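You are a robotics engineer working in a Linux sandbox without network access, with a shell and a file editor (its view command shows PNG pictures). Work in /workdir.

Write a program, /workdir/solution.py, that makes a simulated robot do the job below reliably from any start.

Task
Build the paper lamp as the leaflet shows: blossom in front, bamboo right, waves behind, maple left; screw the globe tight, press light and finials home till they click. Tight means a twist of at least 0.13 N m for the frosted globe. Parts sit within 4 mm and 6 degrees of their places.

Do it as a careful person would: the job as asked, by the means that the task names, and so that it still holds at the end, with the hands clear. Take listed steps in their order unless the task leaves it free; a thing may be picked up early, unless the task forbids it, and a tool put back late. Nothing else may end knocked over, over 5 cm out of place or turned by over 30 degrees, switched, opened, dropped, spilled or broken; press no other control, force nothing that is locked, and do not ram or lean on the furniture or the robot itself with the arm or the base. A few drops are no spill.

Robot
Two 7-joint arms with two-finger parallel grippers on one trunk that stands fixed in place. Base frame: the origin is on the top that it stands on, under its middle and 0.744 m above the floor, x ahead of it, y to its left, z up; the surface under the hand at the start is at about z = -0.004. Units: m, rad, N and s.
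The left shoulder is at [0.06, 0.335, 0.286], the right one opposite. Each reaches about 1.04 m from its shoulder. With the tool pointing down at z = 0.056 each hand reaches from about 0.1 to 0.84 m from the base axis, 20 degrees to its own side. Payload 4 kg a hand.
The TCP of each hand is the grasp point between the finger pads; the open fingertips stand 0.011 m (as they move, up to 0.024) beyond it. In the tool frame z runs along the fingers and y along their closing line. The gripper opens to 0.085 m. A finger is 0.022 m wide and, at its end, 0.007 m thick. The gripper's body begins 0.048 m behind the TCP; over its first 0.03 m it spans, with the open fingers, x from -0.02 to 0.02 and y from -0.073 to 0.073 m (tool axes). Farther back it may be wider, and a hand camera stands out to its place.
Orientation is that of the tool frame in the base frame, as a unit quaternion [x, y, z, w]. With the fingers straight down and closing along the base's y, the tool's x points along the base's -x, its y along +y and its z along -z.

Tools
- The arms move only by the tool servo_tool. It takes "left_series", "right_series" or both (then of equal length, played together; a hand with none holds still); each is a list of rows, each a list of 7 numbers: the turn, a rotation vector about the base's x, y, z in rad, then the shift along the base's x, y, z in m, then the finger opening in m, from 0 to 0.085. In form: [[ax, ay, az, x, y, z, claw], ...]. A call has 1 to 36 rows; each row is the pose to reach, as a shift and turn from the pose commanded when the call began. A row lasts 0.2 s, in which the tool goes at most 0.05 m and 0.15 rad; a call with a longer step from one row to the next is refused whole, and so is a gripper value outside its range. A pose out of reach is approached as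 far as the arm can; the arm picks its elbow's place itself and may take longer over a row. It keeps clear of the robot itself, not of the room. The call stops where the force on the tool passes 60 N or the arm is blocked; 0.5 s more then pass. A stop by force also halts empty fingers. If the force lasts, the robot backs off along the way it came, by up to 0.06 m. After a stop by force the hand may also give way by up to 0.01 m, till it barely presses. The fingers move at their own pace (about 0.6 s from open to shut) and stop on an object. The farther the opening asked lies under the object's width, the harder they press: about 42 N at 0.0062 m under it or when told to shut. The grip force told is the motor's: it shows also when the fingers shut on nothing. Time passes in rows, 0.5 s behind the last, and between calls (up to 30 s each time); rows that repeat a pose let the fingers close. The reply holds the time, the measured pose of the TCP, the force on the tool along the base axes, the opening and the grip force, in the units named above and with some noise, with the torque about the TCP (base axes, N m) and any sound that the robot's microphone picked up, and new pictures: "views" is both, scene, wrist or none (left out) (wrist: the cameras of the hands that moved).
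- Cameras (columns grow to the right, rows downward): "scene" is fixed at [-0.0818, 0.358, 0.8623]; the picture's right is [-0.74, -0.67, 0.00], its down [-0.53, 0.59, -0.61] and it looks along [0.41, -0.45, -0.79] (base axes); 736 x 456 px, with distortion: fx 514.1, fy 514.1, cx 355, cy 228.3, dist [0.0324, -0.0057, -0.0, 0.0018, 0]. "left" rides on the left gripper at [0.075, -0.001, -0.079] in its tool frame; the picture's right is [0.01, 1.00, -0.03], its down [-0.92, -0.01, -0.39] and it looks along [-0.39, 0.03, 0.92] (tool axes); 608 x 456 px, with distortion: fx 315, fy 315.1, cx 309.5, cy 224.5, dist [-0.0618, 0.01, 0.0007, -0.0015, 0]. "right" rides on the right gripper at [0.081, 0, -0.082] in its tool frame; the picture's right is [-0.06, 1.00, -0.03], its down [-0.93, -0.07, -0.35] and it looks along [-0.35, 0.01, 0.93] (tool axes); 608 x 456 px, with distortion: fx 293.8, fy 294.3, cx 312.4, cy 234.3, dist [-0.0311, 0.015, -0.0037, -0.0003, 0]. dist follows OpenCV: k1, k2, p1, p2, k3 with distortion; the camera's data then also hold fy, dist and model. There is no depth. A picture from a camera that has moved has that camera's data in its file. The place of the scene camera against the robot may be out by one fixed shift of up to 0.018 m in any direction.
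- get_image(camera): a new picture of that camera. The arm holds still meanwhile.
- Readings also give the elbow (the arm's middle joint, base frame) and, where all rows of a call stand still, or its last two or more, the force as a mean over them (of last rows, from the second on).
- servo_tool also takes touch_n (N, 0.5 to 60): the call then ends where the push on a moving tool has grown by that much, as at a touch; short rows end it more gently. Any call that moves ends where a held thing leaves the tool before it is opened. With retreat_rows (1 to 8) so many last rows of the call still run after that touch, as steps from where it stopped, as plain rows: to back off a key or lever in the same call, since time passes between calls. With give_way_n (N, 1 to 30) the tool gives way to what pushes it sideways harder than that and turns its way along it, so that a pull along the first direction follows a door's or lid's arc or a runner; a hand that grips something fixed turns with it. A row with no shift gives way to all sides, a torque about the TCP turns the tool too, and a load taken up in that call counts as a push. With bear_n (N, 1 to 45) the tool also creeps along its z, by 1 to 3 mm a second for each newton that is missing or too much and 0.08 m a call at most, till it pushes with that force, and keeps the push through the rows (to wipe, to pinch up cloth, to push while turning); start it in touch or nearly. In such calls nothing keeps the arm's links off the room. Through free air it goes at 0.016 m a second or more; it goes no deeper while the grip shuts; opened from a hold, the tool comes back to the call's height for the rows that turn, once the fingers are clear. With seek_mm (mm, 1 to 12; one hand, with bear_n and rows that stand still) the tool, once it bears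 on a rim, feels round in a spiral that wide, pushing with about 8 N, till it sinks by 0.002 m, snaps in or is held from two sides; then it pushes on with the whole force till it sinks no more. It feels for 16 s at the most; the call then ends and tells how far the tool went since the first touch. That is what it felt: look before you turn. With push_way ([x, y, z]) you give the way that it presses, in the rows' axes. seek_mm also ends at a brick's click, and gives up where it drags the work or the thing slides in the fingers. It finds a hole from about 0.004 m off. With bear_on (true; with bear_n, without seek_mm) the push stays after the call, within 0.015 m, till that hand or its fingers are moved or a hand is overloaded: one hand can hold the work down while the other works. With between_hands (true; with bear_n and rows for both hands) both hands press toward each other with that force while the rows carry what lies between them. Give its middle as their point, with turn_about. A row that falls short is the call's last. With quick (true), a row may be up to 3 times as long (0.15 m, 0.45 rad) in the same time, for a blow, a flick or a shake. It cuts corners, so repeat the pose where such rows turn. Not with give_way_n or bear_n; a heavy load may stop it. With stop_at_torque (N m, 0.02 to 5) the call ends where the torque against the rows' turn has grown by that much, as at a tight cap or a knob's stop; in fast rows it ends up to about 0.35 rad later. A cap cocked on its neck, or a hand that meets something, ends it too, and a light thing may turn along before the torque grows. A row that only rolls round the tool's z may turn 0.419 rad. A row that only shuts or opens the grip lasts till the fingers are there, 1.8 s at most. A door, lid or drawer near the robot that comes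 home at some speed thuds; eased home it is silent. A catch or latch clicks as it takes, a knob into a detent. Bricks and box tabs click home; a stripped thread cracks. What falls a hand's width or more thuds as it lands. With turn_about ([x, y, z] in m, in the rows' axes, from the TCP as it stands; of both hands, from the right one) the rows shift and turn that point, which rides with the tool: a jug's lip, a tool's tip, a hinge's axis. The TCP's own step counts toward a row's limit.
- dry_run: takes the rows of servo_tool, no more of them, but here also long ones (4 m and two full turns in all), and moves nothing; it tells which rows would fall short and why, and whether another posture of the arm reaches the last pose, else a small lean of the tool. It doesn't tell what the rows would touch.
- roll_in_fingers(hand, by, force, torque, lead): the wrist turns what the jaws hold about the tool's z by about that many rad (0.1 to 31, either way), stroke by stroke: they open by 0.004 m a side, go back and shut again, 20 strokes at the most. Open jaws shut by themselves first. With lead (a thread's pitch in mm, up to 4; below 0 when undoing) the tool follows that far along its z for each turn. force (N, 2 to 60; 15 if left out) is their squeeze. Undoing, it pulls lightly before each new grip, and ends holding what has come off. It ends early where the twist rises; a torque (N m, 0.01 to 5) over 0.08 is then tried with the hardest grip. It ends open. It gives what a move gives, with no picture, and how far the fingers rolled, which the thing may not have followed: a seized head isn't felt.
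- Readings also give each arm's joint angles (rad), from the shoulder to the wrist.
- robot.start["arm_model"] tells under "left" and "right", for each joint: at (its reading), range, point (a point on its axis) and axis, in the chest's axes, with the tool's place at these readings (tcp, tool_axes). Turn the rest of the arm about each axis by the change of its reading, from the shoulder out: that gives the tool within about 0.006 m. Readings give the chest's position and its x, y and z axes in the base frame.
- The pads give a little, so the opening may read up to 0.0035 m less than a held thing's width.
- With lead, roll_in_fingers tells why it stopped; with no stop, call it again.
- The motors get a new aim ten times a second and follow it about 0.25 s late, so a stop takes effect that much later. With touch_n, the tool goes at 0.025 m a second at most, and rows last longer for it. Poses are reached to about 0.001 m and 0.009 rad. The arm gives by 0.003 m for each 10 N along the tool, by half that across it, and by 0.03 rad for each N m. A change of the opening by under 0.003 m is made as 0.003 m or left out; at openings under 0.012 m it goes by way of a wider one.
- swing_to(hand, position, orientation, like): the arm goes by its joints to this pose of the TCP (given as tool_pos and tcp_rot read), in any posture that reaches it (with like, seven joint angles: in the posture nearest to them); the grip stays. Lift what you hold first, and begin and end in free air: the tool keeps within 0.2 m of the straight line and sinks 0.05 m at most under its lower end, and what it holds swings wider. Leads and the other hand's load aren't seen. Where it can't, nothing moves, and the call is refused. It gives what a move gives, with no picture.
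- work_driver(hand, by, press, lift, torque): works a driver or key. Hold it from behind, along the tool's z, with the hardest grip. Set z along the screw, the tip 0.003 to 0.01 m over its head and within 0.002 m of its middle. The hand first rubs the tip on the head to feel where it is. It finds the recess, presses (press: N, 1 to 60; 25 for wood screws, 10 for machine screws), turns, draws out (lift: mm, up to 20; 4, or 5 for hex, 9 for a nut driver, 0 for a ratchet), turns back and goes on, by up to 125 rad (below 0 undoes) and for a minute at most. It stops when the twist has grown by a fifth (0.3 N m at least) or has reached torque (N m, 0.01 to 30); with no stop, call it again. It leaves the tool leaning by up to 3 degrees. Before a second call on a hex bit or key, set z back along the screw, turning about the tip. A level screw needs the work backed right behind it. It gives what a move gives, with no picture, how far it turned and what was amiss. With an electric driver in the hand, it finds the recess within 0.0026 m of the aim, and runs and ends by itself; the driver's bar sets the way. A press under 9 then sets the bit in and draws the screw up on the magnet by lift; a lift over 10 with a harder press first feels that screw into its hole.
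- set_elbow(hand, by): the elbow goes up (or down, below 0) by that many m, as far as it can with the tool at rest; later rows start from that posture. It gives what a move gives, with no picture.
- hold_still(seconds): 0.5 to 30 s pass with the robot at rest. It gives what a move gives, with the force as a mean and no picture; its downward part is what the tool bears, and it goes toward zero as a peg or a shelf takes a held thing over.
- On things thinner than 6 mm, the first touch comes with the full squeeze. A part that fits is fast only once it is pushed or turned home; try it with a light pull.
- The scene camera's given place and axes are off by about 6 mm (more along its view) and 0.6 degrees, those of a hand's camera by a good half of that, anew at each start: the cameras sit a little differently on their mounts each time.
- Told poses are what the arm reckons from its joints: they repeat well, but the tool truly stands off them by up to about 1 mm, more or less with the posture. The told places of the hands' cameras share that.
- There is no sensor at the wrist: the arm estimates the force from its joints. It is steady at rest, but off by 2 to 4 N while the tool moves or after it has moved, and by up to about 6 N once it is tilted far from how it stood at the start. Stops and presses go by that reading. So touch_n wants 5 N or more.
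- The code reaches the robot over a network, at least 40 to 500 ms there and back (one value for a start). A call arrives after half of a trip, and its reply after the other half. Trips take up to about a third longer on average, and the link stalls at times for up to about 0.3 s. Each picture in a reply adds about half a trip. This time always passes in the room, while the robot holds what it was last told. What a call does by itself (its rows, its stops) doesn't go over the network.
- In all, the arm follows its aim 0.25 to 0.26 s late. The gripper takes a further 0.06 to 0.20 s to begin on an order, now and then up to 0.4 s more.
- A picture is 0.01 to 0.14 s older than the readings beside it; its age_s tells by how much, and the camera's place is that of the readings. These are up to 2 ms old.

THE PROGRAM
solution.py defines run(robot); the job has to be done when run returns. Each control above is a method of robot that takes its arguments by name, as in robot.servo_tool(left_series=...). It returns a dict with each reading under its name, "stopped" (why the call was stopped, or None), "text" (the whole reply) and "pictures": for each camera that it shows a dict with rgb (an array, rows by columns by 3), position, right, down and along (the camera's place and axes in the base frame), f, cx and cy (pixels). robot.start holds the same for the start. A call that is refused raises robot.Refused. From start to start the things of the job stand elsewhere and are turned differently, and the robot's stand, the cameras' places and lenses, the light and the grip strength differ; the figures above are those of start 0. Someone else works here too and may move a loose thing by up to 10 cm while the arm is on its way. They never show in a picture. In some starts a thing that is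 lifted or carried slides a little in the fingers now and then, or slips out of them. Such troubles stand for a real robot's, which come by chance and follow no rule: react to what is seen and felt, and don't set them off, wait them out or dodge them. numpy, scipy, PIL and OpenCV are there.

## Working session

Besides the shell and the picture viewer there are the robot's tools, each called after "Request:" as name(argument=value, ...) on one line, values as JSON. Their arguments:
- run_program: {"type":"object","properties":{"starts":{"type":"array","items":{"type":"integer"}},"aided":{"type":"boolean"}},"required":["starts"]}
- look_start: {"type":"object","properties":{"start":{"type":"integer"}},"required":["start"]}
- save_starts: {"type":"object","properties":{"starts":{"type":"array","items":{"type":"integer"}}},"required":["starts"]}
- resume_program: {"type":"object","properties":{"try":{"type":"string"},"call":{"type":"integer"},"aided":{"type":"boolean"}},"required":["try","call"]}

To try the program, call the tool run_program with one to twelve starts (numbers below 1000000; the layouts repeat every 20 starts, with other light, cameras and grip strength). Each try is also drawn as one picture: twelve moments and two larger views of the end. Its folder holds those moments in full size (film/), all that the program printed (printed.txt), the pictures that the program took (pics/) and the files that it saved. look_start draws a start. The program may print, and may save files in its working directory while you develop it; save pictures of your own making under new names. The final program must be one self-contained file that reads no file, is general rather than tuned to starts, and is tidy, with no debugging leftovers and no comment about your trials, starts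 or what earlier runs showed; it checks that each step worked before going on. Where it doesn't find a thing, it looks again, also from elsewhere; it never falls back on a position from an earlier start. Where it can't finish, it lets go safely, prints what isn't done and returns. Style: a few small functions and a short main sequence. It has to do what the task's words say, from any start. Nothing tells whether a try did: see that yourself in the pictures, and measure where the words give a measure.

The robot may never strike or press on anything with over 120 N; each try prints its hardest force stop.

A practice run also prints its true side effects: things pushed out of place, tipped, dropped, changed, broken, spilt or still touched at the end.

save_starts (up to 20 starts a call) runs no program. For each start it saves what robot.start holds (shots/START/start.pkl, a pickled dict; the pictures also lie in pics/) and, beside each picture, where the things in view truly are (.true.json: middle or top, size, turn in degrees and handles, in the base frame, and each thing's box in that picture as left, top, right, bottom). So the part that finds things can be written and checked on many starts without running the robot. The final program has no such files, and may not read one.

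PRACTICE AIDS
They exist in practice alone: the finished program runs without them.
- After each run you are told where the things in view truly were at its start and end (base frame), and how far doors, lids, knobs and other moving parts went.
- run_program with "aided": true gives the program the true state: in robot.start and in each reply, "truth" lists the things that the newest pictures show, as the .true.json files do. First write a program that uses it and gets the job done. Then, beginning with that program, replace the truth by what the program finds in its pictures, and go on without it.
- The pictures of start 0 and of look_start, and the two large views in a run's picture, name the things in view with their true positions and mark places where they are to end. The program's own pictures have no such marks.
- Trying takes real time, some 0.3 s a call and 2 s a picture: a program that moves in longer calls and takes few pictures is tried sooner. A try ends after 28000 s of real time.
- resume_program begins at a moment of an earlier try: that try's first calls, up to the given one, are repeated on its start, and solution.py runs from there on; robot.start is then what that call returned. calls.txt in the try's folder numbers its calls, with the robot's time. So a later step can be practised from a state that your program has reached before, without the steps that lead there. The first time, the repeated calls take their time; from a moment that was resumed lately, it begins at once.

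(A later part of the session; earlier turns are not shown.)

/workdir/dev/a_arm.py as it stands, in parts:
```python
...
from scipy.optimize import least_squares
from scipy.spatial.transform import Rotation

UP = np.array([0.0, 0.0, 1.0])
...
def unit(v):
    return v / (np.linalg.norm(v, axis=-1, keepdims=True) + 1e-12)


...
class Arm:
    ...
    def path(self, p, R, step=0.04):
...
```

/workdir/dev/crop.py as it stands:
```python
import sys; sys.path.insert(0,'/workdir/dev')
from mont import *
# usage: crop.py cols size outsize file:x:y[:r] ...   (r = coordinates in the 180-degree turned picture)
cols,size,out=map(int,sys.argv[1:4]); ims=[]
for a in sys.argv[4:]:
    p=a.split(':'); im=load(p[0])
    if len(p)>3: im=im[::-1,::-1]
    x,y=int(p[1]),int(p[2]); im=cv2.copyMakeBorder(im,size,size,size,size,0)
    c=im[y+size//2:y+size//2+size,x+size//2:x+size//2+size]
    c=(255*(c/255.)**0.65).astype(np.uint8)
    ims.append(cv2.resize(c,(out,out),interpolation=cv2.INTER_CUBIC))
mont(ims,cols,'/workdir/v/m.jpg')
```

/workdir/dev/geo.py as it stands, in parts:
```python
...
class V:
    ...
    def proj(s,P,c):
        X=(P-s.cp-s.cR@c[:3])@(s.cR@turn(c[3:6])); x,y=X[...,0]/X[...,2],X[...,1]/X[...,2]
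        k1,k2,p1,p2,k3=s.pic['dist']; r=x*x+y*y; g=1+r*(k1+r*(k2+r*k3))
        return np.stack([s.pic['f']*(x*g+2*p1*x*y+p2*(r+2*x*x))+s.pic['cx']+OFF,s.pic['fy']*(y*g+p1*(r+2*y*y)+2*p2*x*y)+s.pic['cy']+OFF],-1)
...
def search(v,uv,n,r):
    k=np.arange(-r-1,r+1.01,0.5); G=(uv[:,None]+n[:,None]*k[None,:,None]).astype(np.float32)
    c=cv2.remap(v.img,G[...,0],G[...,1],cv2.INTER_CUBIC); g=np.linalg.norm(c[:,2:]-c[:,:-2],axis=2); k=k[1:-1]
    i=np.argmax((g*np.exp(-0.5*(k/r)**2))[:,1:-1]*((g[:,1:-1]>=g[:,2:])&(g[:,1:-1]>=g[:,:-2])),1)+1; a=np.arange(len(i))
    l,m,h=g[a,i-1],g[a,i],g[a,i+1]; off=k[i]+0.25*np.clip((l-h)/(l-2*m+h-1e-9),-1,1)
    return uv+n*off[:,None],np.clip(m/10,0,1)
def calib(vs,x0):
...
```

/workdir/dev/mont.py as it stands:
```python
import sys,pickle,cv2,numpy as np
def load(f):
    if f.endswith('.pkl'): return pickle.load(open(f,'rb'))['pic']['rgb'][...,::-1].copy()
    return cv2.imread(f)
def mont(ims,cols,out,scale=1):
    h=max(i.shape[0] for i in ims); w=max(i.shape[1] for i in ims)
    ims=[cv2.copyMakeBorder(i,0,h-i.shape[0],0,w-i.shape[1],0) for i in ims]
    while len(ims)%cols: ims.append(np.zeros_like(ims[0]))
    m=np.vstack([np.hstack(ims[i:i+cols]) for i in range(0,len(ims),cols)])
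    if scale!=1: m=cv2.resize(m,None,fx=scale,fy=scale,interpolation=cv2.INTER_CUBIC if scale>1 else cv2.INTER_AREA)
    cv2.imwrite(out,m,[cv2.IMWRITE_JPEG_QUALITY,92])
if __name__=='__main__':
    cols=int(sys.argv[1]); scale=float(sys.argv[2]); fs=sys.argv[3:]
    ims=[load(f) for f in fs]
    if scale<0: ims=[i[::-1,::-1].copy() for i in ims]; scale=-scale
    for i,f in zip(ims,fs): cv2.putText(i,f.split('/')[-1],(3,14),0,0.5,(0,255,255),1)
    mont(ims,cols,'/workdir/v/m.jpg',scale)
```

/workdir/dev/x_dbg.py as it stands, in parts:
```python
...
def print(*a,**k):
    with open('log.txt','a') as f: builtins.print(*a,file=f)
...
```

Request:
run_program(starts=[101,102,104,105,106,107,108,109,110,111,113,114], aided=true)

```text
start 101: the program ran to its end; ended at 127 s after 58 calls; force stops 0; side effects: none; picture: runs/007_start101/film.png
truly, at the start (base frame, m): lamp base middle [0.283, 0.028, 0.007], turned -93.0 degrees; grooved post middle [0.425, 0.226, 0.08], turned 97.0 degrees; grooved post middle [0.431, 0.174, 0.08], turned 97.0 degrees; grooved post middle [0.354, 0.217, 0.08], turned 97.0 degrees; grooved post middle [0.361, 0.165, 0.08], turned 97.0 degrees; lacquered slat middle [0.343, -0.287, 0.014], turned 112.0 degrees; blossom panel middle [0.453, -0.243, 0.047], turned -68.0 degrees; lacquered slat middle [0.299, -0.178, 0.014], turned 112.0 degrees; bamboo panel middle [0.41, -0.134, 0.047], turned -68.0 degrees; lacquered slat middle [0.406, -0.263, 0.014], turned 108.0 degrees; wave panel middle [0.528, -0.213, 0.047], turned -68.0 degrees; lacquered slat middle [0.348, -0.158, 0.014], turned 112.0 degrees; maple panel middle [0.484, -0.104, 0.047], turned -68.0 degrees; top frame middle [0.376, 0.315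, 0.021], turned 96.0 degrees; battery light middle [0.269, 0.342, 0.026], turned -47.0 degrees; frosted globe middle [0.273, 0.2, 0.015], turned -69.0 degrees
truly, at the end (base frame, m): lamp base middle [0.283, 0.028, 0.007], turned -93.0 degrees; grooved post middle [0.425, 0.226, 0.08], turned 97.0 degrees; grooved post middle [0.431, 0.174, 0.08], turned 97.0 degrees; grooved post middle [0.354, 0.217, 0.08], turned 97.0 degrees; grooved post middle [0.361, 0.165, 0.08], turned 97.0 degrees; lacquered slat middle [0.343, -0.287, 0.014], turned 112.0 degrees; blossom panel middle [0.453, -0.243, 0.047], turned -68.0 degrees; lacquered slat middle [0.299, -0.178, 0.014], turned 112.0 degrees; bamboo panel middle [0.41, -0.134, 0.047], turned -68.0 degrees; lacquered slat middle [0.406, -0.263, 0.014], turned 108.0 degrees; wave panel middle [0.528, -0.213, 0.047], turned -68.0 degrees; lacquered slat middle [0.348, -0.158, 0.014], turned 112.0 degrees; maple panel middle [0.484, -0.104, 0.047], turned -68.0 degrees; top frame middle [0.376, 0.315, 0.021], turned 96.0 degrees; battery light middle [0.269, 0.342, 0.026], turned -47.0 degrees; frosted globe middle [0.273, 0.2, 0.015], turned -69.0 degrees

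start 102: the program ran to its end; ended at 113 s after 58 calls; force stops 0; side effects: none; picture: runs/007_start102/film.png
truly, at the start (base frame, m): lamp base middle [0.259, -0.101, 0.009], turned -83.0 degrees; grooved post middle [0.408, 0.069, 0.083], turned 88.0 degrees; grooved post middle [0.407, 0.017, 0.083], turned 88.0 degrees; grooved post middle [0.337, 0.071, 0.083], turned 88.0 degrees; grooved post middle [0.335, 0.019, 0.083], turned 88.0 degrees; lacquered slat middle [0.277, -0.381, 0.016], turned 96.0 degrees; blossom panel middle [0.379, -0.376, 0.049], turned -82.0 degrees; lacquered slat middle [0.228, -0.268, 0.016], turned 97.0 degrees; bamboo panel middle [0.363, -0.259, 0.049], turned -82.0 degrees; lacquered slat middle [0.313, -0.385, 0.016], turned 98.0 degrees; wave panel middle [0.46, -0.365, 0.049], turned -82.0 degrees; lacquered slat middle [0.269, -0.273, 0.016], turned 116.0 degrees; maple panel middle [0.442, -0.249, 0.049], turned 98.0 degrees; top frame middle [0.374, 0.165, 0.023], turned -90.0 degrees; battery light middle [0.263, 0.062, 0.018], turned 100.0 degrees; frosted globe middle [0.258, 0.171, 0.017], turned -131.0 degrees
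truly, at the end (base frame, m): lamp base middle [0.259, -0.101, 0.009], turned -83.0 degrees; grooved post middle [0.408, 0.069, 0.083], turned 88.0 degrees; grooved post middle [0.407, 0.017, 0.083], turned 88.0 degrees; grooved post middle [0.337, 0.071, 0.083], turned 88.0 degrees; grooved post middle [0.335, 0.019, 0.083], turned 88.0 degrees; lacquered slat middle [0.277, -0.381, 0.016], turned 96.0 degrees; blossom panel middle [0.379, -0.376, 0.049], turned -82.0 degrees; lacquered slat middle [0.228, -0.268, 0.016], turned 97.0 degrees; bamboo panel middle [0.363, -0.259, 0.049], turned -82.0 degrees; lacquered slat middle [0.313, -0.385, 0.016], turned 98.0 degrees; wave panel middle [0.46, -0.365, 0.049], turned -82.0 degrees; lacquered slat middle [0.269, -0.273, 0.016], turned 116.0 degrees; maple panel middle [0.442, -0.249, 0.049], turned 98.0 degrees; top frame middle [0.374, 0.165, 0.023], turned -90.0 degrees; battery light middle [0.263, 0.062, 0.018], turned 100.0 degrees; frosted globe middle [0.258, 0.171, 0.017], turned -131.0 degrees

start 104: the program ran to its end; ended at 108 s after 58 calls; force stops 0; side effects: none; picture: runs/007_start104/film.png
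truly, at the start (base frame, m): lamp base middle [0.227, -0.058, 0.012], turned 4.0 degrees; grooved post middle [0.411, 0.139, 0.092], turned 95.0 degrees; grooved post middle [0.415, 0.082, 0.092], turned 95.0 degrees; grooved post middle [0.333, 0.132, 0.092], turned 95.0 degrees; grooved post middle [0.338, 0.075, 0.092], turned 95.0 degrees; lacquered slat middle [0.208, -0.35, 0.019], turned 94.0 degrees; blossom panel middle [0.337, -0.34, 0.055], turned -86.0 degrees; lacquered slat middle [0.198, -0.222, 0.019], turned 94.0 degrees; bamboo panel middle [0.329, -0.212, 0.055], turned 94.0 degrees; lacquered slat middle [0.243, -0.338, 0.019], turned 93.0 degrees; wave panel middle [0.425, -0.333, 0.055], turned -86.0 degrees; lacquered slat middle [0.255, -0.217, 0.019], turned 94.0 degrees; maple panel middle [0.416, -0.205, 0.055], turned -86.0 degrees; top frame middle [0.361, 0.239, 0.026], turned 95.0 degrees; battery light middle [0.261, 0.246, 0.032], turned -72.0 degrees; frosted globe middle [0.257, 0.098, 0.02], turned -134.0 degrees
truly, at the end (base frame, m): lamp base middle [0.227, -0.058, 0.012], turned 4.0 degrees; grooved post middle [0.411, 0.139, 0.092], turned 95.0 degrees; grooved post middle [0.415, 0.082, 0.092], turned 95.0 degrees; grooved post middle [0.333, 0.132, 0.092], turned 95.0 degrees; grooved post middle [0.338, 0.075, 0.092], turned 95.0 degrees; lacquered slat middle [0.208, -0.35, 0.019], turned 94.0 degrees; blossom panel middle [0.337, -0.34, 0.055], turned -86.0 degrees; lacquered slat middle [0.198, -0.222, 0.019], turned 94.0 degrees; bamboo panel middle [0.329, -0.212, 0.055], turned 94.0 degrees; lacquered slat middle [0.243, -0.338, 0.019], turned 93.0 degrees; wave panel middle [0.425, -0.333, 0.055], turned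 -86.0 degrees; lacquered slat middle [0.255, -0.217, 0.019], turned 94.0 degrees; maple panel middle [0.416, -0.205, 0.055], turned -86.0 degrees; top frame middle [0.361, 0.239, 0.026], turned 95.0 degrees; battery light middle [0.261, 0.246, 0.032], turned -72.0 degrees; frosted globe middle [0.257, 0.098, 0.02], turned -134.0 degrees

start 105: the program ran to its end; ended at 122 s after 58 calls; force stops 0; side effects: none; picture: runs/007_start105/film.png
truly, at the start (base frame, m): lamp base middle [0.344, -0.097, 0.01], turned -88.0 degrees; grooved post middle [0.44, 0.127, 0.087], turned 100.0 degrees; grooved post middle [0.421, 0.071, 0.087], turned 85.0 degrees; grooved post middle [0.367, 0.114, 0.087], turned 100.0 degrees; grooved post middle [0.376, 0.06, 0.087], turned -169.0 degrees; lacquered slat middle [0.335, -0.405, 0.017], turned 105.0 degrees; blossom panel middle [0.455, -0.372, 0.052], turned -75.0 degrees; lacquered slat middle [0.302, -0.286, 0.017], turned 105.0 degrees; bamboo panel middle [0.535, -0.35, 0.052], turned 105.0 degrees; lacquered slat middle [0.369, -0.397, 0.017], turned 98.0 degrees; wave panel middle [0.421, -0.253, 0.052], turned 105.0 degrees; lacquered slat middle [0.333, -0.271, 0.017], turned 100.0 degrees; maple panel middle [0.503, -0.231, 0.052], turned 105.0 degrees; top frame middle [0.385, 0.218, 0.024], turned -170.0 degrees; battery light middle [0.279, 0.218, 0.03], turned -43.0 degrees; frosted globe middle [0.319, 0.077, 0.018], turned 44.0 degrees
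truly, at the end (base frame, m): lamp base middle [0.344, -0.097, 0.01], turned -88.0 degrees; grooved post middle [0.44, 0.127, 0.087], turned 100.0 degrees; grooved post middle [0.421, 0.071, 0.087], turned 85.0 degrees; grooved post middle [0.367, 0.114, 0.087], turned 100.0 degrees; grooved post middle [0.376, 0.06, 0.087], turned -169.0 degrees; lacquered slat middle [0.335, -0.405, 0.017], turned 105.0 degrees; blossom panel middle [0.455, -0.372, 0.052], turned -75.0 degrees; lacquered slat middle [0.302, -0.286, 0.017], turned 105.0 degrees; bamboo panel middle [0.535, -0.35, 0.052], turned 105.0 degrees; lacquered slat middle [0.369, -0.397, 0.017], turned 98.0 degrees; wave panel middle [0.421, -0.253, 0.052], turned 105.0 degrees; lacquered slat middle [0.333, -0.271, 0.017], turned 100.0 degrees; maple panel middle [0.503, -0.231, 0.052], turned 105.0 degrees; top frame middle [0.385, 0.218, 0.024], turned -170.0 degrees; battery light middle [0.279, 0.218, 0.03], turned -43.0 degrees; frosted globe middle [0.319, 0.077, 0.018], turned 44.0 degrees

start 106: the program ran to its end; ended at 114 s after 58 calls; force stops 0; side effects: none; picture: runs/007_start106/film.png
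truly, at the start (base frame, m): lamp base middle [0.286, 0.011, 0.01], turned -94.0 degrees; grooved post middle [0.493, 0.187, 0.087], turned 87.0 degrees; grooved post middle [0.49, 0.133, 0.087], turned 87.0 degrees; grooved post middle [0.418, 0.191, 0.087], turned 87.0 degrees; grooved post middle [0.416, 0.136, 0.087], turned 87.0 degrees; lacquered slat middle [0.251, -0.298, 0.017], turned 97.0 degrees; blossom panel middle [0.387, -0.277, 0.051], turned -86.0 degrees; lacquered slat middle [0.255, -0.162, 0.017], turned 94.0 degrees; bamboo panel middle [0.379, -0.154, 0.051], turned -86.0 degrees; lacquered slat middle [0.318, -0.281, 0.017], turned -86.0 degrees; wave panel middle [0.47, -0.271, 0.051], turned 94.0 degrees; lacquered slat middle [0.31, -0.159, 0.017], turned 94.0 degrees; maple panel middle [0.463, -0.149, 0.051], turned -86.0 degrees; top frame middle [0.458, 0.28, 0.024], turned -92.0 degrees; battery light middle [0.338, 0.325, 0.019], turned 58.0 degrees; frosted globe middle [0.33, 0.242, 0.018], turned -21.0 degrees
truly, at the end (base frame, m): lamp base middle [0.286, 0.011, 0.01], turned -94.0 degrees; grooved post middle [0.493, 0.187, 0.087], turned 87.0 degrees; grooved post middle [0.49, 0.133, 0.087], turned 87.0 degrees; grooved post middle [0.418, 0.191, 0.087], turned 87.0 degrees; grooved post middle [0.416, 0.136, 0.087], turned 87.0 degrees; lacquered slat middle [0.251, -0.298, 0.017], turned 97.0 degrees; blossom panel middle [0.387, -0.277, 0.051], turned -86.0 degrees; lacquered slat middle [0.255, -0.162, 0.017], turned 94.0 degrees; bamboo panel middle [0.379, -0.154, 0.051], turned -86.0 degrees; lacquered slat middle [0.318, -0.281, 0.017], turned -86.0 degrees; wave panel middle [0.47, -0.271, 0.051], turned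 94.0 degrees; lacquered slat middle [0.31, -0.159, 0.017], turned 94.0 degrees; maple panel middle [0.463, -0.149, 0.051], turned -86.0 degrees; top frame middle [0.458, 0.28, 0.024], turned -92.0 degrees; battery light middle [0.338, 0.325, 0.019], turned 58.0 degrees; frosted globe middle [0.33, 0.242, 0.018], turned -21.0 degrees

start 107: the program ran to its end; ended at 122 s after 58 calls; force stops 0; side effects: none; picture: runs/007_start107/film.png
truly, at the start (base frame, m): lamp base middle [0.237, -0.143, 0.009], turned -76.0 degrees; grooved post middle [0.374, 0.107, 0.081], turned 108.0 degrees; grooved post middle [0.392, 0.058, 0.081], turned 110.0 degrees; grooved post middle [0.308, 0.083, 0.081], turned 110.0 degrees; grooved post middle [0.326, 0.035, 0.081], turned 110.0 degrees; lacquered slat middle [0.341, -0.39, 0.016], turned 115.0 degrees; blossom panel middle [0.441, -0.359, 0.048], turned -66.0 degrees; lacquered slat middle [0.298, -0.276, 0.016], turned 127.0 degrees; bamboo panel middle [0.393, -0.254, 0.048], turned -66.0 degrees; lacquered slat middle [0.381, -0.386, 0.016], turned -66.0 degrees; wave panel middle [0.513, -0.326, 0.048], turned -66.0 degrees; lacquered slat middle [0.336, -0.262, 0.016], turned 116.0 degrees; maple panel middle [0.466, -0.221, 0.048], turned -66.0 degrees; top frame middle [0.308, 0.182, 0.022], turned 110.0 degrees; battery light middle [0.197, 0.176, 0.018], turned 14.0 degrees; frosted globe middle [0.233, 0.131, 0.025], turned 162.0 degrees
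truly, at the end (base frame, m): lamp base middle [0.237, -0.143, 0.009], turned -76.0 degrees; grooved post middle [0.374, 0.107, 0.081], turned 108.0 degrees; grooved post middle [0.392, 0.058, 0.081], turned 110.0 degrees; grooved post middle [0.308, 0.083, 0.081], turned 110.0 degrees; grooved post middle [0.326, 0.035, 0.081], turned 110.0 degrees; lacquered slat middle [0.341, -0.39, 0.016], turned 115.0 degrees; blossom panel middle [0.441, -0.359, 0.048], turned -66.0 degrees; lacquered slat middle [0.298, -0.276, 0.016], turned 127.0 degrees; bamboo panel middle [0.393, -0.254, 0.048], turned -66.0 degrees; lacquered slat middle [0.381, -0.386, 0.016], turned -66.0 degrees; wave panel middle [0.513, -0.326, 0.048], turned -66.0 degrees; lacquered slat middle [0.336, -0.262, 0.016], turned 116.0 degrees; maple panel middle [0.466, -0.221, 0.048], turned -66.0 degrees; top frame middle [0.308, 0.182, 0.022], turned 110.0 degrees; battery light middle [0.197, 0.176, 0.018], turned 14.0 degrees; frosted globe middle [0.233, 0.131, 0.025], turned 162.0 degrees

start 108: the program ran to its end; ended at 128 s after 58 calls; force stops 0; side effects: none; picture: runs/007_start108/film.png
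truly, at the start (base frame, m): lamp base middle [0.326, -0.196, 0.006], turned -163.0 degrees; grooved post middle [0.491, -0.008, 0.078], turned 95.0 degrees; grooved post middle [0.496, -0.059, 0.078], turned 95.0 degrees; grooved post middle [0.421, -0.015, 0.078], turned 95.0 degrees; grooved post middle [0.426, -0.066, 0.078], turned 95.0 degrees; lacquered slat middle [0.238, -0.536, 0.013], turned 94.0 degrees; blossom panel middle [0.355, -0.527, 0.045], turned -86.0 degrees; lacquered slat middle [0.229, -0.42, 0.013], turned -86.0 degrees; bamboo panel middle [0.346, -0.411, 0.045], turned -86.0 degrees; lacquered slat middle [0.272, -0.524, 0.013], turned 90.0 degrees; wave panel middle [0.434, -0.521, 0.045], turned -86.0 degrees; lacquered slat middle [0.281, -0.416, 0.013], turned -86.0 degrees; maple panel middle [0.424, -0.406, 0.045], turned 94.0 degrees; top frame middle [0.446, 0.082, 0.019], turned 95.0 degrees; battery light middle [0.33, 0.113, 0.025], turned 157.0 degrees; frosted globe middle [0.379, -0.058, 0.014], turned 113.0 degrees
truly, at the end (base frame, m): lamp base middle [0.326, -0.196, 0.006], turned -163.0 degrees; grooved post middle [0.491, -0.008, 0.078], turned 95.0 degrees; grooved post middle [0.496, -0.059, 0.078], turned 95.0 degrees; grooved post middle [0.421, -0.015, 0.078], turned 95.0 degrees; grooved post middle [0.426, -0.066, 0.078], turned 95.0 degrees; lacquered slat middle [0.238, -0.536, 0.013], turned 94.0 degrees; blossom panel middle [0.355, -0.527, 0.045], turned -86.0 degrees; lacquered slat middle [0.229, -0.42, 0.013], turned -86.0 degrees; bamboo panel middle [0.346, -0.411, 0.045], turned -86.0 degrees; lacquered slat middle [0.272, -0.524, 0.013], turned 90.0 degrees; wave panel middle [0.434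, -0.521, 0.045], turned -86.0 degrees; lacquered slat middle [0.281, -0.416, 0.013], turned -86.0 degrees; maple panel middle [0.424, -0.406, 0.045], turned 94.0 degrees; top frame middle [0.446, 0.082, 0.019], turned 95.0 degrees; battery light middle [0.33, 0.113, 0.025], turned 157.0 degrees; frosted globe middle [0.379, -0.058, 0.014], turned 113.0 degrees

start 109: the program ran to its end; ended at 144 s after 58 calls; force stops 0; side effects: none; picture: runs/007_start109/film.png
truly, at the start (base frame, m): lamp base middle [0.256, -0.104, 0.005], turned -89.0 degrees; grooved post middle [0.447, 0.053, 0.077], turned 78.0 degrees; grooved post middle [0.437, 0.003, 0.077], turned 78.0 degrees; grooved post middle [0.378, 0.068, 0.077], turned 78.0 degrees; grooved post middle [0.368, 0.017, 0.077], turned 78.0 degrees; lacquered slat middle [0.177, -0.39, 0.011], turned 83.0 degrees; blossom panel middle [0.28, -0.406, 0.044], turned -98.0 degrees; lacquered slat middle [0.18, -0.274, 0.011], turned 82.0 degrees; bamboo panel middle [0.297, -0.29, 0.044], turned -98.0 degrees; lacquered slat middle [0.226, -0.402, 0.011], turned 83.0 degrees; wave panel middle [0.358, -0.417, 0.044], turned 82.0 degrees; lacquered slat middle [0.232, -0.281, 0.011], turned 82.0 degrees; maple panel middle [0.375, -0.301, 0.044], turned 82.0 degrees; top frame middle [0.423, 0.148, 0.018], turned 74.0 degrees; battery light middle [0.334, 0.171, 0.023], turned -126.0 degrees; frosted globe middle [0.289, 0.151, 0.012], turned 113.0 degrees
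truly, at the end (base frame, m): lamp base middle [0.256, -0.104, 0.005], turned -89.0 degrees; grooved post middle [0.447, 0.053, 0.077], turned 78.0 degrees; grooved post middle [0.437, 0.003, 0.077], turned 78.0 degrees; grooved post middle [0.378, 0.068, 0.077], turned 78.0 degrees; grooved post middle [0.368, 0.017, 0.077], turned 78.0 degrees; lacquered slat middle [0.177, -0.39, 0.011], turned 83.0 degrees; blossom panel middle [0.28, -0.406, 0.044], turned -98.0 degrees; lacquered slat middle [0.18, -0.274, 0.011], turned 82.0 degrees; bamboo panel middle [0.297, -0.29, 0.044], turned -98.0 degrees; lacquered slat middle [0.226, -0.402, 0.011], turned 83.0 degrees; wave panel middle [0.358, -0.417, 0.044], turned 82.0 degrees; lacquered slat middle [0.232, -0.281, 0.011], turned 82.0 degrees; maple panel middle [0.375, -0.301, 0.044], turned 82.0 degrees; top frame middle [0.423, 0.148, 0.018], turned 74.0 degrees; battery light middle [0.334, 0.171, 0.023], turned -126.0 degrees; frosted globe middle [0.289, 0.151, 0.012], turned 113.0 degrees

start 110: the program ran to its end; ended at 129 s after 58 calls; force stops 0; side effects: none; picture: runs/007_start110/film.png
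truly, at the start (base frame, m): lamp base middle [0.295, -0.068, 0.015], turned -73.0 degrees; grooved post middle [0.412, 0.155, 0.098], turned 105.0 degrees; grooved post middle [0.428, 0.097, 0.098], turned 105.0 degrees; grooved post middle [0.334, 0.134, 0.098], turned 105.0 degrees; grooved post middle [0.349, 0.076, 0.098], turned 105.0 degrees; lacquered slat middle [0.325, -0.386, 0.023], turned 107.0 degrees; blossom panel middle [0.454, -0.347, 0.06], turned -73.0 degrees; lacquered slat middle [0.286, -0.258, 0.023], turned 107.0 degrees; bamboo panel middle [0.414, -0.219, 0.06], turned 107.0 degrees; lacquered slat middle [0.381, -0.369, 0.023], turned -73.0 degrees; wave panel middle [0.542, -0.32, 0.06], turned -73.0 degrees; lacquered slat middle [0.343, -0.241, 0.023], turned 107.0 degrees; maple panel middle [0.503, -0.192, 0.06], turned -73.0 degrees; top frame middle [0.344, 0.248, 0.03], turned 105.0 degrees; battery light middle [0.216, 0.244, 0.025], turned 137.0 degrees; frosted globe middle [0.26, 0.171, 0.034], turned -77.0 degrees
truly, at the end (base frame, m): lamp base middle [0.295, -0.068, 0.015], turned -73.0 degrees; grooved post middle [0.412, 0.155, 0.098], turned 105.0 degrees; grooved post middle [0.428, 0.097, 0.098], turned 105.0 degrees; grooved post middle [0.334, 0.134, 0.098], turned 105.0 degrees; grooved post middle [0.349, 0.076, 0.098], turned 105.0 degrees; lacquered slat middle [0.325, -0.386, 0.023], turned 107.0 degrees; blossom panel middle [0.454, -0.347, 0.06], turned -73.0 degrees; lacquered slat middle [0.286, -0.258, 0.023], turned 107.0 degrees; bamboo panel middle [0.414, -0.219, 0.06], turned 107.0 degrees; lacquered slat middle [0.381, -0.369, 0.023], turned -73.0 degrees; wave panel middle [0.542, -0.32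, 0.06], turned -73.0 degrees; lacquered slat middle [0.343, -0.241, 0.023], turned 107.0 degrees; maple panel middle [0.503, -0.192, 0.06], turned -73.0 degrees; top frame middle [0.344, 0.248, 0.03], turned 105.0 degrees; battery light middle [0.216, 0.244, 0.025], turned 137.0 degrees; frosted globe middle [0.26, 0.171, 0.034], turned -77.0 degrees

start 111: the program ran to its end; ended at 130 s after 58 calls; force stops 0; side effects: none; picture: runs/007_start111/film.png
truly, at the start (base frame, m): lamp base middle [0.258, -0.203, 0.011], turned -98.0 degrees; grooved post middle [0.444, 0.007, 0.084], turned 93.0 degrees; grooved post middle [0.447, -0.045, 0.084], turned 93.0 degrees; grooved post middle [0.349, -0.014, 0.084], turned 103.0 degrees; grooved post middle [0.376, -0.049, 0.084], turned 93.0 degrees; lacquered slat middle [0.239, -0.53, 0.018], turned 93.0 degrees; blossom panel middle [0.373, -0.522, 0.05], turned -89.0 degrees; lacquered slat middle [0.236, -0.423, 0.018], turned 88.0 degrees; bamboo panel middle [0.369, -0.404, 0.05], turned 91.0 degrees; lacquered slat middle [0.285, -0.537, 0.018], turned 78.0 degrees; wave panel middle [0.454, -0.52, 0.05], turned -89.0 degrees; lacquered slat middle [0.304, -0.406, 0.018], turned 91.0 degrees; maple panel middle [0.451, -0.402, 0.05], turned -89.0 degrees; top frame middle [0.402, 0.1, 0.024], turned 93.0 degrees; battery light middle [0.301, 0.112, 0.03], turned -88.0 degrees; frosted globe middle [0.298, 0.026, 0.018], turned -73.0 degrees
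truly, at the end (base frame, m): lamp base middle [0.258, -0.203, 0.011], turned -98.0 degrees; grooved post middle [0.444, 0.007, 0.084], turned 93.0 degrees; grooved post middle [0.447, -0.045, 0.084], turned 93.0 degrees; grooved post middle [0.349, -0.014, 0.084], turned 103.0 degrees; grooved post middle [0.376, -0.049, 0.084], turned 93.0 degrees; lacquered slat middle [0.239, -0.53, 0.018], turned 93.0 degrees; blossom panel middle [0.373, -0.522, 0.05], turned -89.0 degrees; lacquered slat middle [0.236, -0.423, 0.018], turned 88.0 degrees; bamboo panel middle [0.369, -0.404, 0.05], turned 91.0 degrees; lacquered slat middle [0.285, -0.537, 0.018], turned 78.0 degrees; wave panel middle [0.454, -0.52, 0.05], turned -89.0 degrees; lacquered slat middle [0.304, -0.406, 0.018], turned 91.0 degrees; maple panel middle [0.451, -0.402, 0.05], turned -89.0 degrees; top frame middle [0.402, 0.1, 0.024], turned 93.0 degrees; battery light middle [0.301, 0.112, 0.03], turned -88.0 degrees; frosted globe middle [0.298, 0.026, 0.018], turned -73.0 degrees

start 113: the program ran to its end; ended at 131 s after 58 calls; force stops 0; side effects: none; picture: runs/007_start113/film.png
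truly, at the start (base frame, m): lamp base middle [0.264, 0.144, 0.013], turned -99.0 degrees; grooved post middle [0.494, 0.273, 0.093], turned 74.0 degrees; grooved post middle [0.478, 0.217, 0.093], turned 74.0 degrees; grooved post middle [0.418, 0.294, 0.093], turned 74.0 degrees; grooved post middle [0.403, 0.239, 0.093], turned 74.0 degrees; lacquered slat middle [0.2, -0.177, 0.02], turned 84.0 degrees; blossom panel middle [0.42, -0.199, 0.056], turned 84.0 degrees; lacquered slat middle [0.225, -0.047, 0.02], turned 86.0 degrees; bamboo panel middle [0.343, -0.061, 0.056], turned -96.0 degrees; lacquered slat middle [0.234, -0.179, 0.02], turned 78.0 degrees; wave panel middle [0.331, -0.19, 0.056], turned 84.0 degrees; lacquered slat middle [0.248, -0.062, 0.02], turned 91.0 degrees; maple panel middle [0.432, -0.07, 0.056], turned -96.0 degrees; top frame middle [0.476, 0.379, 0.027], turned 74.0 degrees; battery light middle [0.383, 0.44, 0.022], turned 20.0 degrees; frosted globe middle [0.353, 0.339, 0.021], turned -138.0 degrees
truly, at the end (base frame, m): lamp base middle [0.264, 0.144, 0.013], turned -99.0 degrees; grooved post middle [0.494, 0.273, 0.093], turned 74.0 degrees; grooved post middle [0.478, 0.217, 0.093], turned 74.0 degrees; grooved post middle [0.418, 0.294, 0.093], turned 74.0 degrees; grooved post middle [0.403, 0.239, 0.093], turned 74.0 degrees; lacquered slat middle [0.2, -0.177, 0.02], turned 84.0 degrees; blossom panel middle [0.42, -0.199, 0.056], turned 84.0 degrees; lacquered slat middle [0.225, -0.047, 0.02], turned 86.0 degrees; bamboo panel middle [0.343, -0.061, 0.056], turned -96.0 degrees; lacquered slat middle [0.234, -0.179, 0.02], turned 78.0 degrees; wave panel middle [0.331, -0.19, 0.056], turned 84.0 degrees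; lacquered slat middle [0.248, -0.062, 0.02], turned 91.0 degrees; maple panel middle [0.432, -0.07, 0.056], turned -96.0 degrees; top frame middle [0.476, 0.379, 0.027], turned 74.0 degrees; battery light middle [0.383, 0.44, 0.022], turned 20.0 degrees; frosted globe middle [0.353, 0.339, 0.021], turned -138.0 degrees

start 114: the program ran to its end; ended at 121 s after 58 calls; force stops 0; side effects: none; picture: runs/007_start114/film.png
truly, at the start (base frame, m): lamp base middle [0.316, 0.035, 0.007], turned -169.0 degrees; grooved post middle [0.418, 0.263, 0.083], turned 103.0 degrees; grooved post middle [0.431, 0.21, 0.083], turned 103.0 degrees; grooved post middle [0.346, 0.246, 0.083], turned 103.0 degrees; grooved post middle [0.333, 0.196, 0.083], turned 107.0 degrees; lacquered slat middle [0.295, -0.264, 0.014], turned 102.0 degrees; blossom panel middle [0.429, -0.24, 0.048], turned -80.0 degrees; lacquered slat middle [0.299, -0.125, 0.014], turned 105.0 degrees; bamboo panel middle [0.408, -0.12, 0.048], turned -80.0 degrees; lacquered slat middle [0.361, -0.252, 0.014], turned 100.0 degrees; wave panel middle [0.489, -0.106, 0.048], turned 100.0 degrees; lacquered slat middle [0.34, -0.132, 0.014], turned 100.0 degrees; maple panel middle [0.51, -0.226, 0.048], turned 100.0 degrees; top frame middle [0.357, 0.344, 0.021], turned 102.0 degrees; battery light middle [0.253, 0.345, 0.027], turned -41.0 degrees; frosted globe middle [0.26, 0.267, 0.015], turned 87.0 degrees
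truly, at the end (base frame, m): lamp base middle [0.316, 0.035, 0.007], turned -169.0 degrees; grooved post middle [0.418, 0.263, 0.083], turned 103.0 degrees; grooved post middle [0.431, 0.21, 0.083], turned 103.0 degrees; grooved post middle [0.346, 0.246, 0.083], turned 103.0 degrees; grooved post middle [0.333, 0.196, 0.083], turned 107.0 degrees; lacquered slat middle [0.295, -0.264, 0.014], turned 102.0 degrees; blossom panel middle [0.429, -0.24, 0.048], turned -80.0 degrees; lacquered slat middle [0.299, -0.125, 0.014], turned 105.0 degrees; bamboo panel middle [0.408, -0.12, 0.048], turned -80.0 degrees; lacquered slat middle [0.361, -0.252, 0.014], turned 100.0 degrees; wave panel middle [0.489, -0.106, 0.048], turned 100.0 degrees; lacquered slat middle [0.34, -0.132, 0.014], turned 100.0 degrees; maple panel middle [0.51, -0.226, 0.048], turned 100.0 degrees; top frame middle [0.357, 0.344, 0.021], turned 102.0 degrees; battery light middle [0.253, 0.345, 0.027], turned -41.0 degrees; frosted globe middle [0.26, 0.267, 0.015], turned 87.0 degrees
```

```bash
cd /workdir; cat runs/007_start109/log.txt | cut -c1-110 | tail -14
```

```text
post0 [ 0.     -0.0005 -0.0011] [ 0.705  0.412  0.037  1.56  -0.014  1.175  1.684]
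post1 [-0.0006  0.0003  0.0009] [ 1.225  0.468  0.757  1.587 -0.333  1.227 -1.15 ]
over [-0.0002 -0.0001 -0.0002] [ 0.857  0.129 -0.002  1.421  0.     1.592  2.456]
cal0 [ 0.0001 -0.0002 -0.0002] [ 0.592 -0.03   0.176  2.087  0.002  1.086  2.791]
cal1 [-0.0001  0.      0.0003] [ 0.771  0.232  0.26   1.789 -0.065  1.134  1.218]
cal2 [-0.      0.0002  0.0002] [ 1.415  0.211  0.298  1.82  -0.068  1.124 -0.99 ]
cal3 [-0.0001  0.0003  0.    ] [ 1.552 -0.066  0.25   2.121  0.021  1.086 -2.698]
tray0 [ 0.0001 -0.0002 -0.0002] [-0.119 -0.197 -0.009  2.056 -0.003  1.285 -1.941]
tray1 [0.     0.0006 0.    ] [ 0.168 -0.133  0.155  2.005  0.023  1.271  0.026]
tray2 [-0.0003 -0.0008  0.0003] [ 0.513 -0.232  0.358  2.068  0.08   1.297  1.958]
slat0 [-0.0005  0.0007 -0.0004] [ 0.346 -0.37   0.291  2.356  0.117  1.145  1.508]
slat1 [ 0.0005 -0.0004 -0.0002] [-0.541 -0.372 -0.342  2.342 -0.133  1.154 -1.197]
panel0 [0.0004 0.0002 0.0001] [-0.543  0.007 -0.487  2.087  0.003  1.054 -1.464]
panel1 [-0.0004  0.0001 -0.0001] [-0.532  0.007 -0.407  2.087  0.009  1.052  1.689]
```

```bash
cd /workdir
cat > dev/b_vis.py <<'E'


# ---------------------------------------------------------------- shapes

def block(size, z, x=0.0, y=0.0):
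    """Corners of a box that stands at height z, in mm."""
    return [(x + a * size[0] / 2, y + b * size[1] / 2, z + c * size[2]) for a in (-1, 1) for b in (-1, 1) for c in (0, 1)]


def circle(r, z, x=0.0, y=0.0, n=20):
    a = (np.arange(n) + 0.5) * 2 * np.pi / n
    r = r / np.cos(np.pi / n) ** (1 if n == 4 else 0.5)
    return [(x + r * np.cos(t), y + r * np.sin(t), z) for t in a]


def turned(*profile):
    return [c for r, z in profile for c in circle(r, z)]


class Shape:
    """A part as convex solids and the rims of its holes, with points along all their edges."""

    def __init__(self, solids, rims=(), spacing=0.003):
        self.planes, self.corners, rows = [], [], []

        def edge(a, b, n1, n2, rim):
            n = max(1, round(np.linalg.norm(b - a) / spacing))
            rows.extend(np.r_[a + (b - a) * f, unit(b - a), n1, n2, rim] for f in (np.arange(n) + 0.5) / n)

        for corners in solids:
            hull = ConvexHull(np.array(corners) / 1000)
            self.corners.append(hull.points)
            self.planes.append(np.unique(hull.equations.round(7), axis=0))
            for i, neighbours in enumerate(hull.neighbors):
                for k, j in enumerate(neighbours):
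                    n1, n2 = hull.equations[[i, j], :3]
                    if i < j and n1 @ n2 < 0.9999:
                        edge(*hull.points[np.delete(hull.simplices[i], k)], n1, n2, 0)
        for rim in rims:
            rim = np.array(rim) / 1000
            for a, b in zip(rim, np.roll(rim, -1, 0)):
                edge(a, b, UP, np.cross(UP, unit(b - a)), 1)
        rows = np.array(rows)
        self.points, self.along, self.n1, self.n2 = np.split(rows[:, :12], 4, axis=1)
        self.rim = rows[:, 12] > 0

    def first_hit(self, eye, rays):
        """How far each ray from the eye goes before it meets the shape."""
        first = np.full(len(rays), np.inf)
        for planes in self.planes:
            slope = rays @ planes[:, :3].T
            t = -(planes[:, :3] @ eye + planes[:, 3]) / np.where(np.abs(slope) < 1e-9, 1e-9, slope)
            enter, leave = np.where(slope < -1e-9, t, 0).max(1), np.where(slope >= -1e-9, t, np.inf).min(1)
            first = np.where(enter < leave, np.minimum(first, enter), first)
        return first

    def outline(self, eye):
        """The edge points that show as an outline from the eye, their outward ways, and which lie outermost."""
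        ray = unit(self.points - eye)
        f1, f2 = (self.n1 * ray).sum(1), (self.n2 * ray).sum(1)
        keep = np.where(self.rim, f1 < 0, f1 * f2 < 0)
        points, ray, rim = self.points[keep], ray[keep], self.rim[keep]
        out = np.cross(ray, self.along[keep])
        slant = np.linalg.norm(out, axis=1)
        out = unit(out) * np.sign((out * (self.n2[keep] + self.n1[keep] * ~rim[:, None])).sum(1))[:, None]
        beside = points + np.where(rim[:, None], UP, out) * 0.0006 - eye
        behind = self.first_hit(eye, unit(beside)) - np.linalg.norm(beside, axis=1)
        keep = (behind > np.where(rim, 0, 0.004)) & (slant > 0.2)
        return points[keep], out[keep], (np.isinf(behind) | rim)[keep]
E
sed -i 's/from scipy.spatial.transform import Rotation/from scipy.spatial import ConvexHull\nfrom scipy.spatial.transform import Rotation/' dev/a_arm.py
cd runs; python3 ../dev/crop.py 4 130 390 007_start101/lcal0.pkl:160:330 007_start101/lcal0.pkl:450:330 007_start104/rcal1.pkl:170:350 006_start20/0026held.pkl:304:350 006_start0/0014pre.pkl:430:190 006_start0/0014pre.pkl:500:290 006_start20/0331over.pkl:160:230 006_start20/0102rel.pkl:304:280 2>&1 | tail -1; ls 006_start0 006_start20 | grep pkl | head -36 | tr '\n' ' '
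```

```text
FileNotFoundError: [Errno 2] No such file or directory: '006_start20/0026held.pkl'
0012pre.pkl 0019held.pkl 0024over.pkl 0026touch.pkl 0029rel.pkl 0040pressed.pkl 0044pre.pkl 0051held.pkl 0056over.pkl 0058touch.pkl 0130roll.pkl 0018pre.pkl 0024held.pkl 0029over.pkl 0032touch.pkl 0035rel.pkl 0038pre.pkl 0044held.pkl 0049over.pkl 0052touch.pkl 0055rel.pkl 0059pre.pkl 0067held.pkl 0073over.pkl 0076touch.pkl 0079rel.pkl 0083pre.pkl 0090held.pkl 0096over.pkl 0098touch.pkl 0102rel.pkl 0114pre.pkl 0121held.pkl 0127over.pkl 0131touch.pkl 0133rel.pkl 
```

```bash
cd /workdir/runs; python3 ../dev/crop.py 4 150 390 007_start101/lcal0.pkl:160:330 007_start101/lcal0.pkl:450:330 007_start104/rcal1.pkl:170:350 006_start20/0024held.pkl:304:350 006_start20/0029over.pkl:304:240 006_start0/0012pre.pkl:440:250 006_start20/0331over.pkl:190:230 006_start20/0127over.pkl:304:250
```

```text
(no output)
```

View /workdir/v/m.jpg

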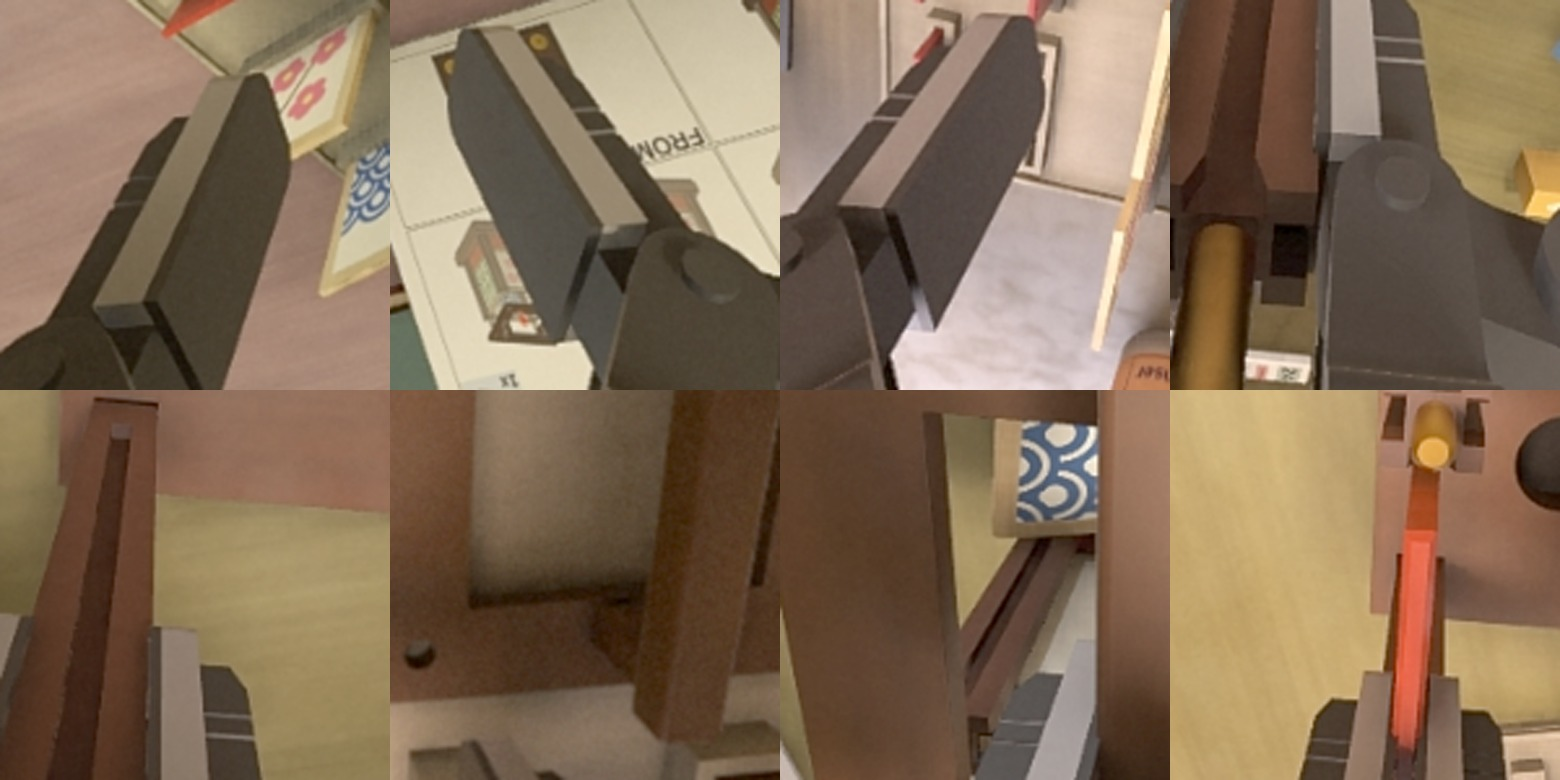

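```bash
cd /workdir && cat > dev/geo2.py <<'E'
import sys; sys.path.insert(0,'/workdir/dev')
import geo; from geo import *
GAM=float(sys.argv[1])
def pads(w,d):
    tip,hx,dy,ln,s0,s1=d; P=[];T=[]
    for g in(-1,1):
        y=g*(w/2+dy)
        for u in np.linspace(-.7,.7,8): P.append([u*hx,y,tip]);T.append([1,0,0])
        for u in np.linspace(.1,.9,10): P.append([-hx,y,tip-u*ln]);T.append([0,0,1])
        for u in np.linspace(.1,.9,10): P.append([hx,y+g*s0,tip-u*ln]);T.append([0,0,1])
        for u in np.linspace(.3,.8,6): P.append([hx,y+g*s1,tip-u*ln]);T.append([0,0,1])
        for u in np.linspace(.002,.005,3): P.append([hx,y+g*u,tip]);T.append([0,1,0])
        for u in np.linspace(.003,.006,3): P.append([hx,y+g*u,tip-ln]);T.append([0,1,0])
    return np.array(P),np.array(T,float)
out=[]
for d in sorted(glob.glob('runs/007*')):
    for side in 'lr':
        vs=[V(f) for f in sorted(glob.glob(f'{d}/{side}cal*.pkl')+glob.glob(f'{d}/{side}over.pkl'))]
        for v in vs: v.img=cv2.GaussianBlur((128*(v.pic['rgb']/128.)**GAM).astype(np.float32),(0,0),0.6)*GAM
        t=[t for t in vs[0].d['truth'] if t['name']=='lamp base'][0]; s=t['size'][0]/0.137
        x,e=calib(vs,[*t['centre'][:2],t['foot_top_z'][1],np.radians(t['yaw']),.0685*s,.0497*s,.0092*s,.0183*s])
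        dd=np.array([.011,.011,0,.0375,.0013,.0075])
        for r in(8,5,3,2):
            P,T=pads(vs[0].d['w'],dd); obs=[]
            for v in vs:
                uv=v.proj(P@v.R.T+v.p,x); tt=unit(v.proj((P+T*1e-4)@v.R.T+v.p,x)-uv); n=tt[:,::-1]*[1,-1]; obs.append((n,*search(v,uv,n,r)))
            f=lambda y: np.concatenate([w*((v.proj((pads(vs[0].d['w'],np.r_[y[0],.011,y[1:5]])[0]+[y[5],y[6],0])@v.R.T+v.p,x)-e)*n).sum(1) for v,(n,e,w) in zip(vs,obs)]+[(y-[.011,0,.0375,.0013,.0075,0,0])*[100,100,300,300,300,100,100]])
            so=least_squares(f,np.r_[dd[0],dd[2:],0,0],loss='cauchy',f_scale=r/4,x_scale=1e-3); dd=np.r_[so.x[0],.011,so.x[1:5]]
        post=[u for u in vs[-1].d['truth'] if 'post' in u['name']][0]['size'][2]
        row=np.r_[(x[6:9]-[*t['centre'][:2],t['foot_top_z'][1]])*1000,(2*x[10]-t['size'][0])*1000,x[11:]/x[10]*69,so.x*1000]; out.append(row)
        if len(sys.argv)>2: print(d[-3:],side,row)
print('   dx dy dz dsize pitch sock hole | tip dy len s0 s1 ox oy\n',np.median(out,0),'\n',np.std(out,0))
E
python3 dev/geo2.py 1 & python3 dev/geo2.py 2.2 v; wait
```

```text
   dx dy dz dsize pitch sock hole | tip dy len s0 s1 ox oy
 [-0.07  0.08 -2.8  -0.14 50.02  9.19 18.28 12.77  1.15 37.75  2.2   7.89 -0.24  0.06] 
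 [ 0.72  0.71 38.22  0.27  0.06  0.1   0.11 10.69  4.16  4.34  2.18  2.28  3.15  1.84]
101 l [ 1.34 -0.41  3.61 -0.26 50.03  9.51 18.59 -1.19 -3.9  32.06  0.25  3.86 -0.06  0.14]
101 r [ 0.62  0.74  0.98 -0.33 49.99  9.5  18.54  2.09 -3.41 32.07  0.92  8.9   0.84 -0.13]
102 l [-1.46  0.2   0.3  -0.37 50.18  9.51 18.6  17.52  3.42 37.63  3.06  9.11  0.13 -0.07]
102 r [ -0.64   0.45 -29.03  -0.06  50.11   9.54  18.61  25.32   7.75  45.58   2.44  11.    -4.88   0.2 ]
104 l [-0.36 -0.81 -0.71 -0.29 50.11  9.51 18.59 21.58  3.58 39.72  2.47  7.88  2.53  0.08]
104 r [-1.7  -1.89  4.23 -0.39 50.01  9.49 18.54 -6.9  -6.91 31.45 -1.4   2.8   1.92  0.23]
105 l [ -0.     0.09 -32.67   0.03  50.05   9.52  18.59  13.03   0.67  37.43   0.74   7.93  -1.68  -0.12]
105 r [  0.13  -0.57 -66.53  -0.19  50.02   9.49  18.57  11.62 -17.99  37.5    1.3    7.5    2.81   4.66]
106 l [-0.64  0.61  3.2  -0.64 50.07  9.49 18.57 19.48  5.46 38.3   4.35 11.06  0.05 -0.21]
106 r [-0.61 -0.52 -5.23 -0.56 50.01  9.53 18.53 30.07  5.63 45.37  1.18  9.2   1.57  0.05]
107 l [  0.76   0.33 -18.93  -0.41  50.07   9.5   18.57  20.03   4.31  41.54   5.98  10.02   1.47  -0.13]
107 r [ 0.41  0.72 -3.71 -0.21 50.02  9.47 18.54 11.12 -1.63 38.49  1.    8.56  3.25  0.05]
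108 l [ -0.7   -0.88 -89.44  -0.51  50.26   9.54  18.6   16.12 -22.57  37.33  -4.09  -0.54  -0.43   0.05]
108 r [-0.31 -0.58 -1.42 -0.64 50.3   9.57 18.66 23.28  4.6  41.28  1.98  8.86 -0.   -0.16]
109 l [-0.47  0.38 -3.51 -0.37 50.05  9.51 18.56 19.    1.39 35.45  3.75 10.25  3.5   0.15]
109 r [ 0.4   0.09 -7.99 -0.22 50.06  9.53 18.56 22.66  1.84 44.27  2.87  8.45  0.73  0.11]
110 l [ -0.54   0.66 -21.1   -0.15  50.09   9.51  18.59  11.58  -0.39  39.04   1.28   7.46   1.41   0.14]
110 r [ 0.21  0.4   3.18  0.07 50.05  9.51 18.57 -3.97 -5.75 33.64 -0.31  2.91  0.16  0.09]
111 l [-0.26  0.46 92.43 -0.73 49.95  9.49 18.54  8.47 -1.53 33.12  2.94 13.02 -1.4  -0.01]
111 r [ 0.11 -0.04 -0.27 -0.46 50.06  9.5  18.57  8.08 -1.41 31.69  4.54  9.19  3.31  0.02]
113 l [ 0.17 -0.22 25.45  0.32 50.08  9.51 18.58 10.47  0.45 33.88  2.04  6.58 -0.91 -0.08]
113 r [ -0.57  -1.64 -31.19   0.14  50.08   9.51  18.59  13.82   0.88  40.23   2.14   8.22   0.6    0.03]
114 l [ 1.14  0.31 31.28 -0.49 50.1   9.52 18.55  9.23  0.21 34.02  1.45  6.94  2.66  0.13]
114 r [ 0.56 -0.17  1.66 -0.58 50.08  9.51 18.55 20.54  4.85 43.57  1.24  8.96  2.76  0.18]
   dx dy dz dsize pitch sock hole | tip dy len s0 s1 ox oy
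 [-0.13  0.09 -1.07 -0.35 50.07  9.51 18.57 13.42  0.56 37.56  1.71  8.5   0.79  0.05] 
 [ 0.72  0.69 32.64  0.26  0.08  0.02  0.03  9.14  6.91  4.33  2.    2.93  1.9   0.93]
```

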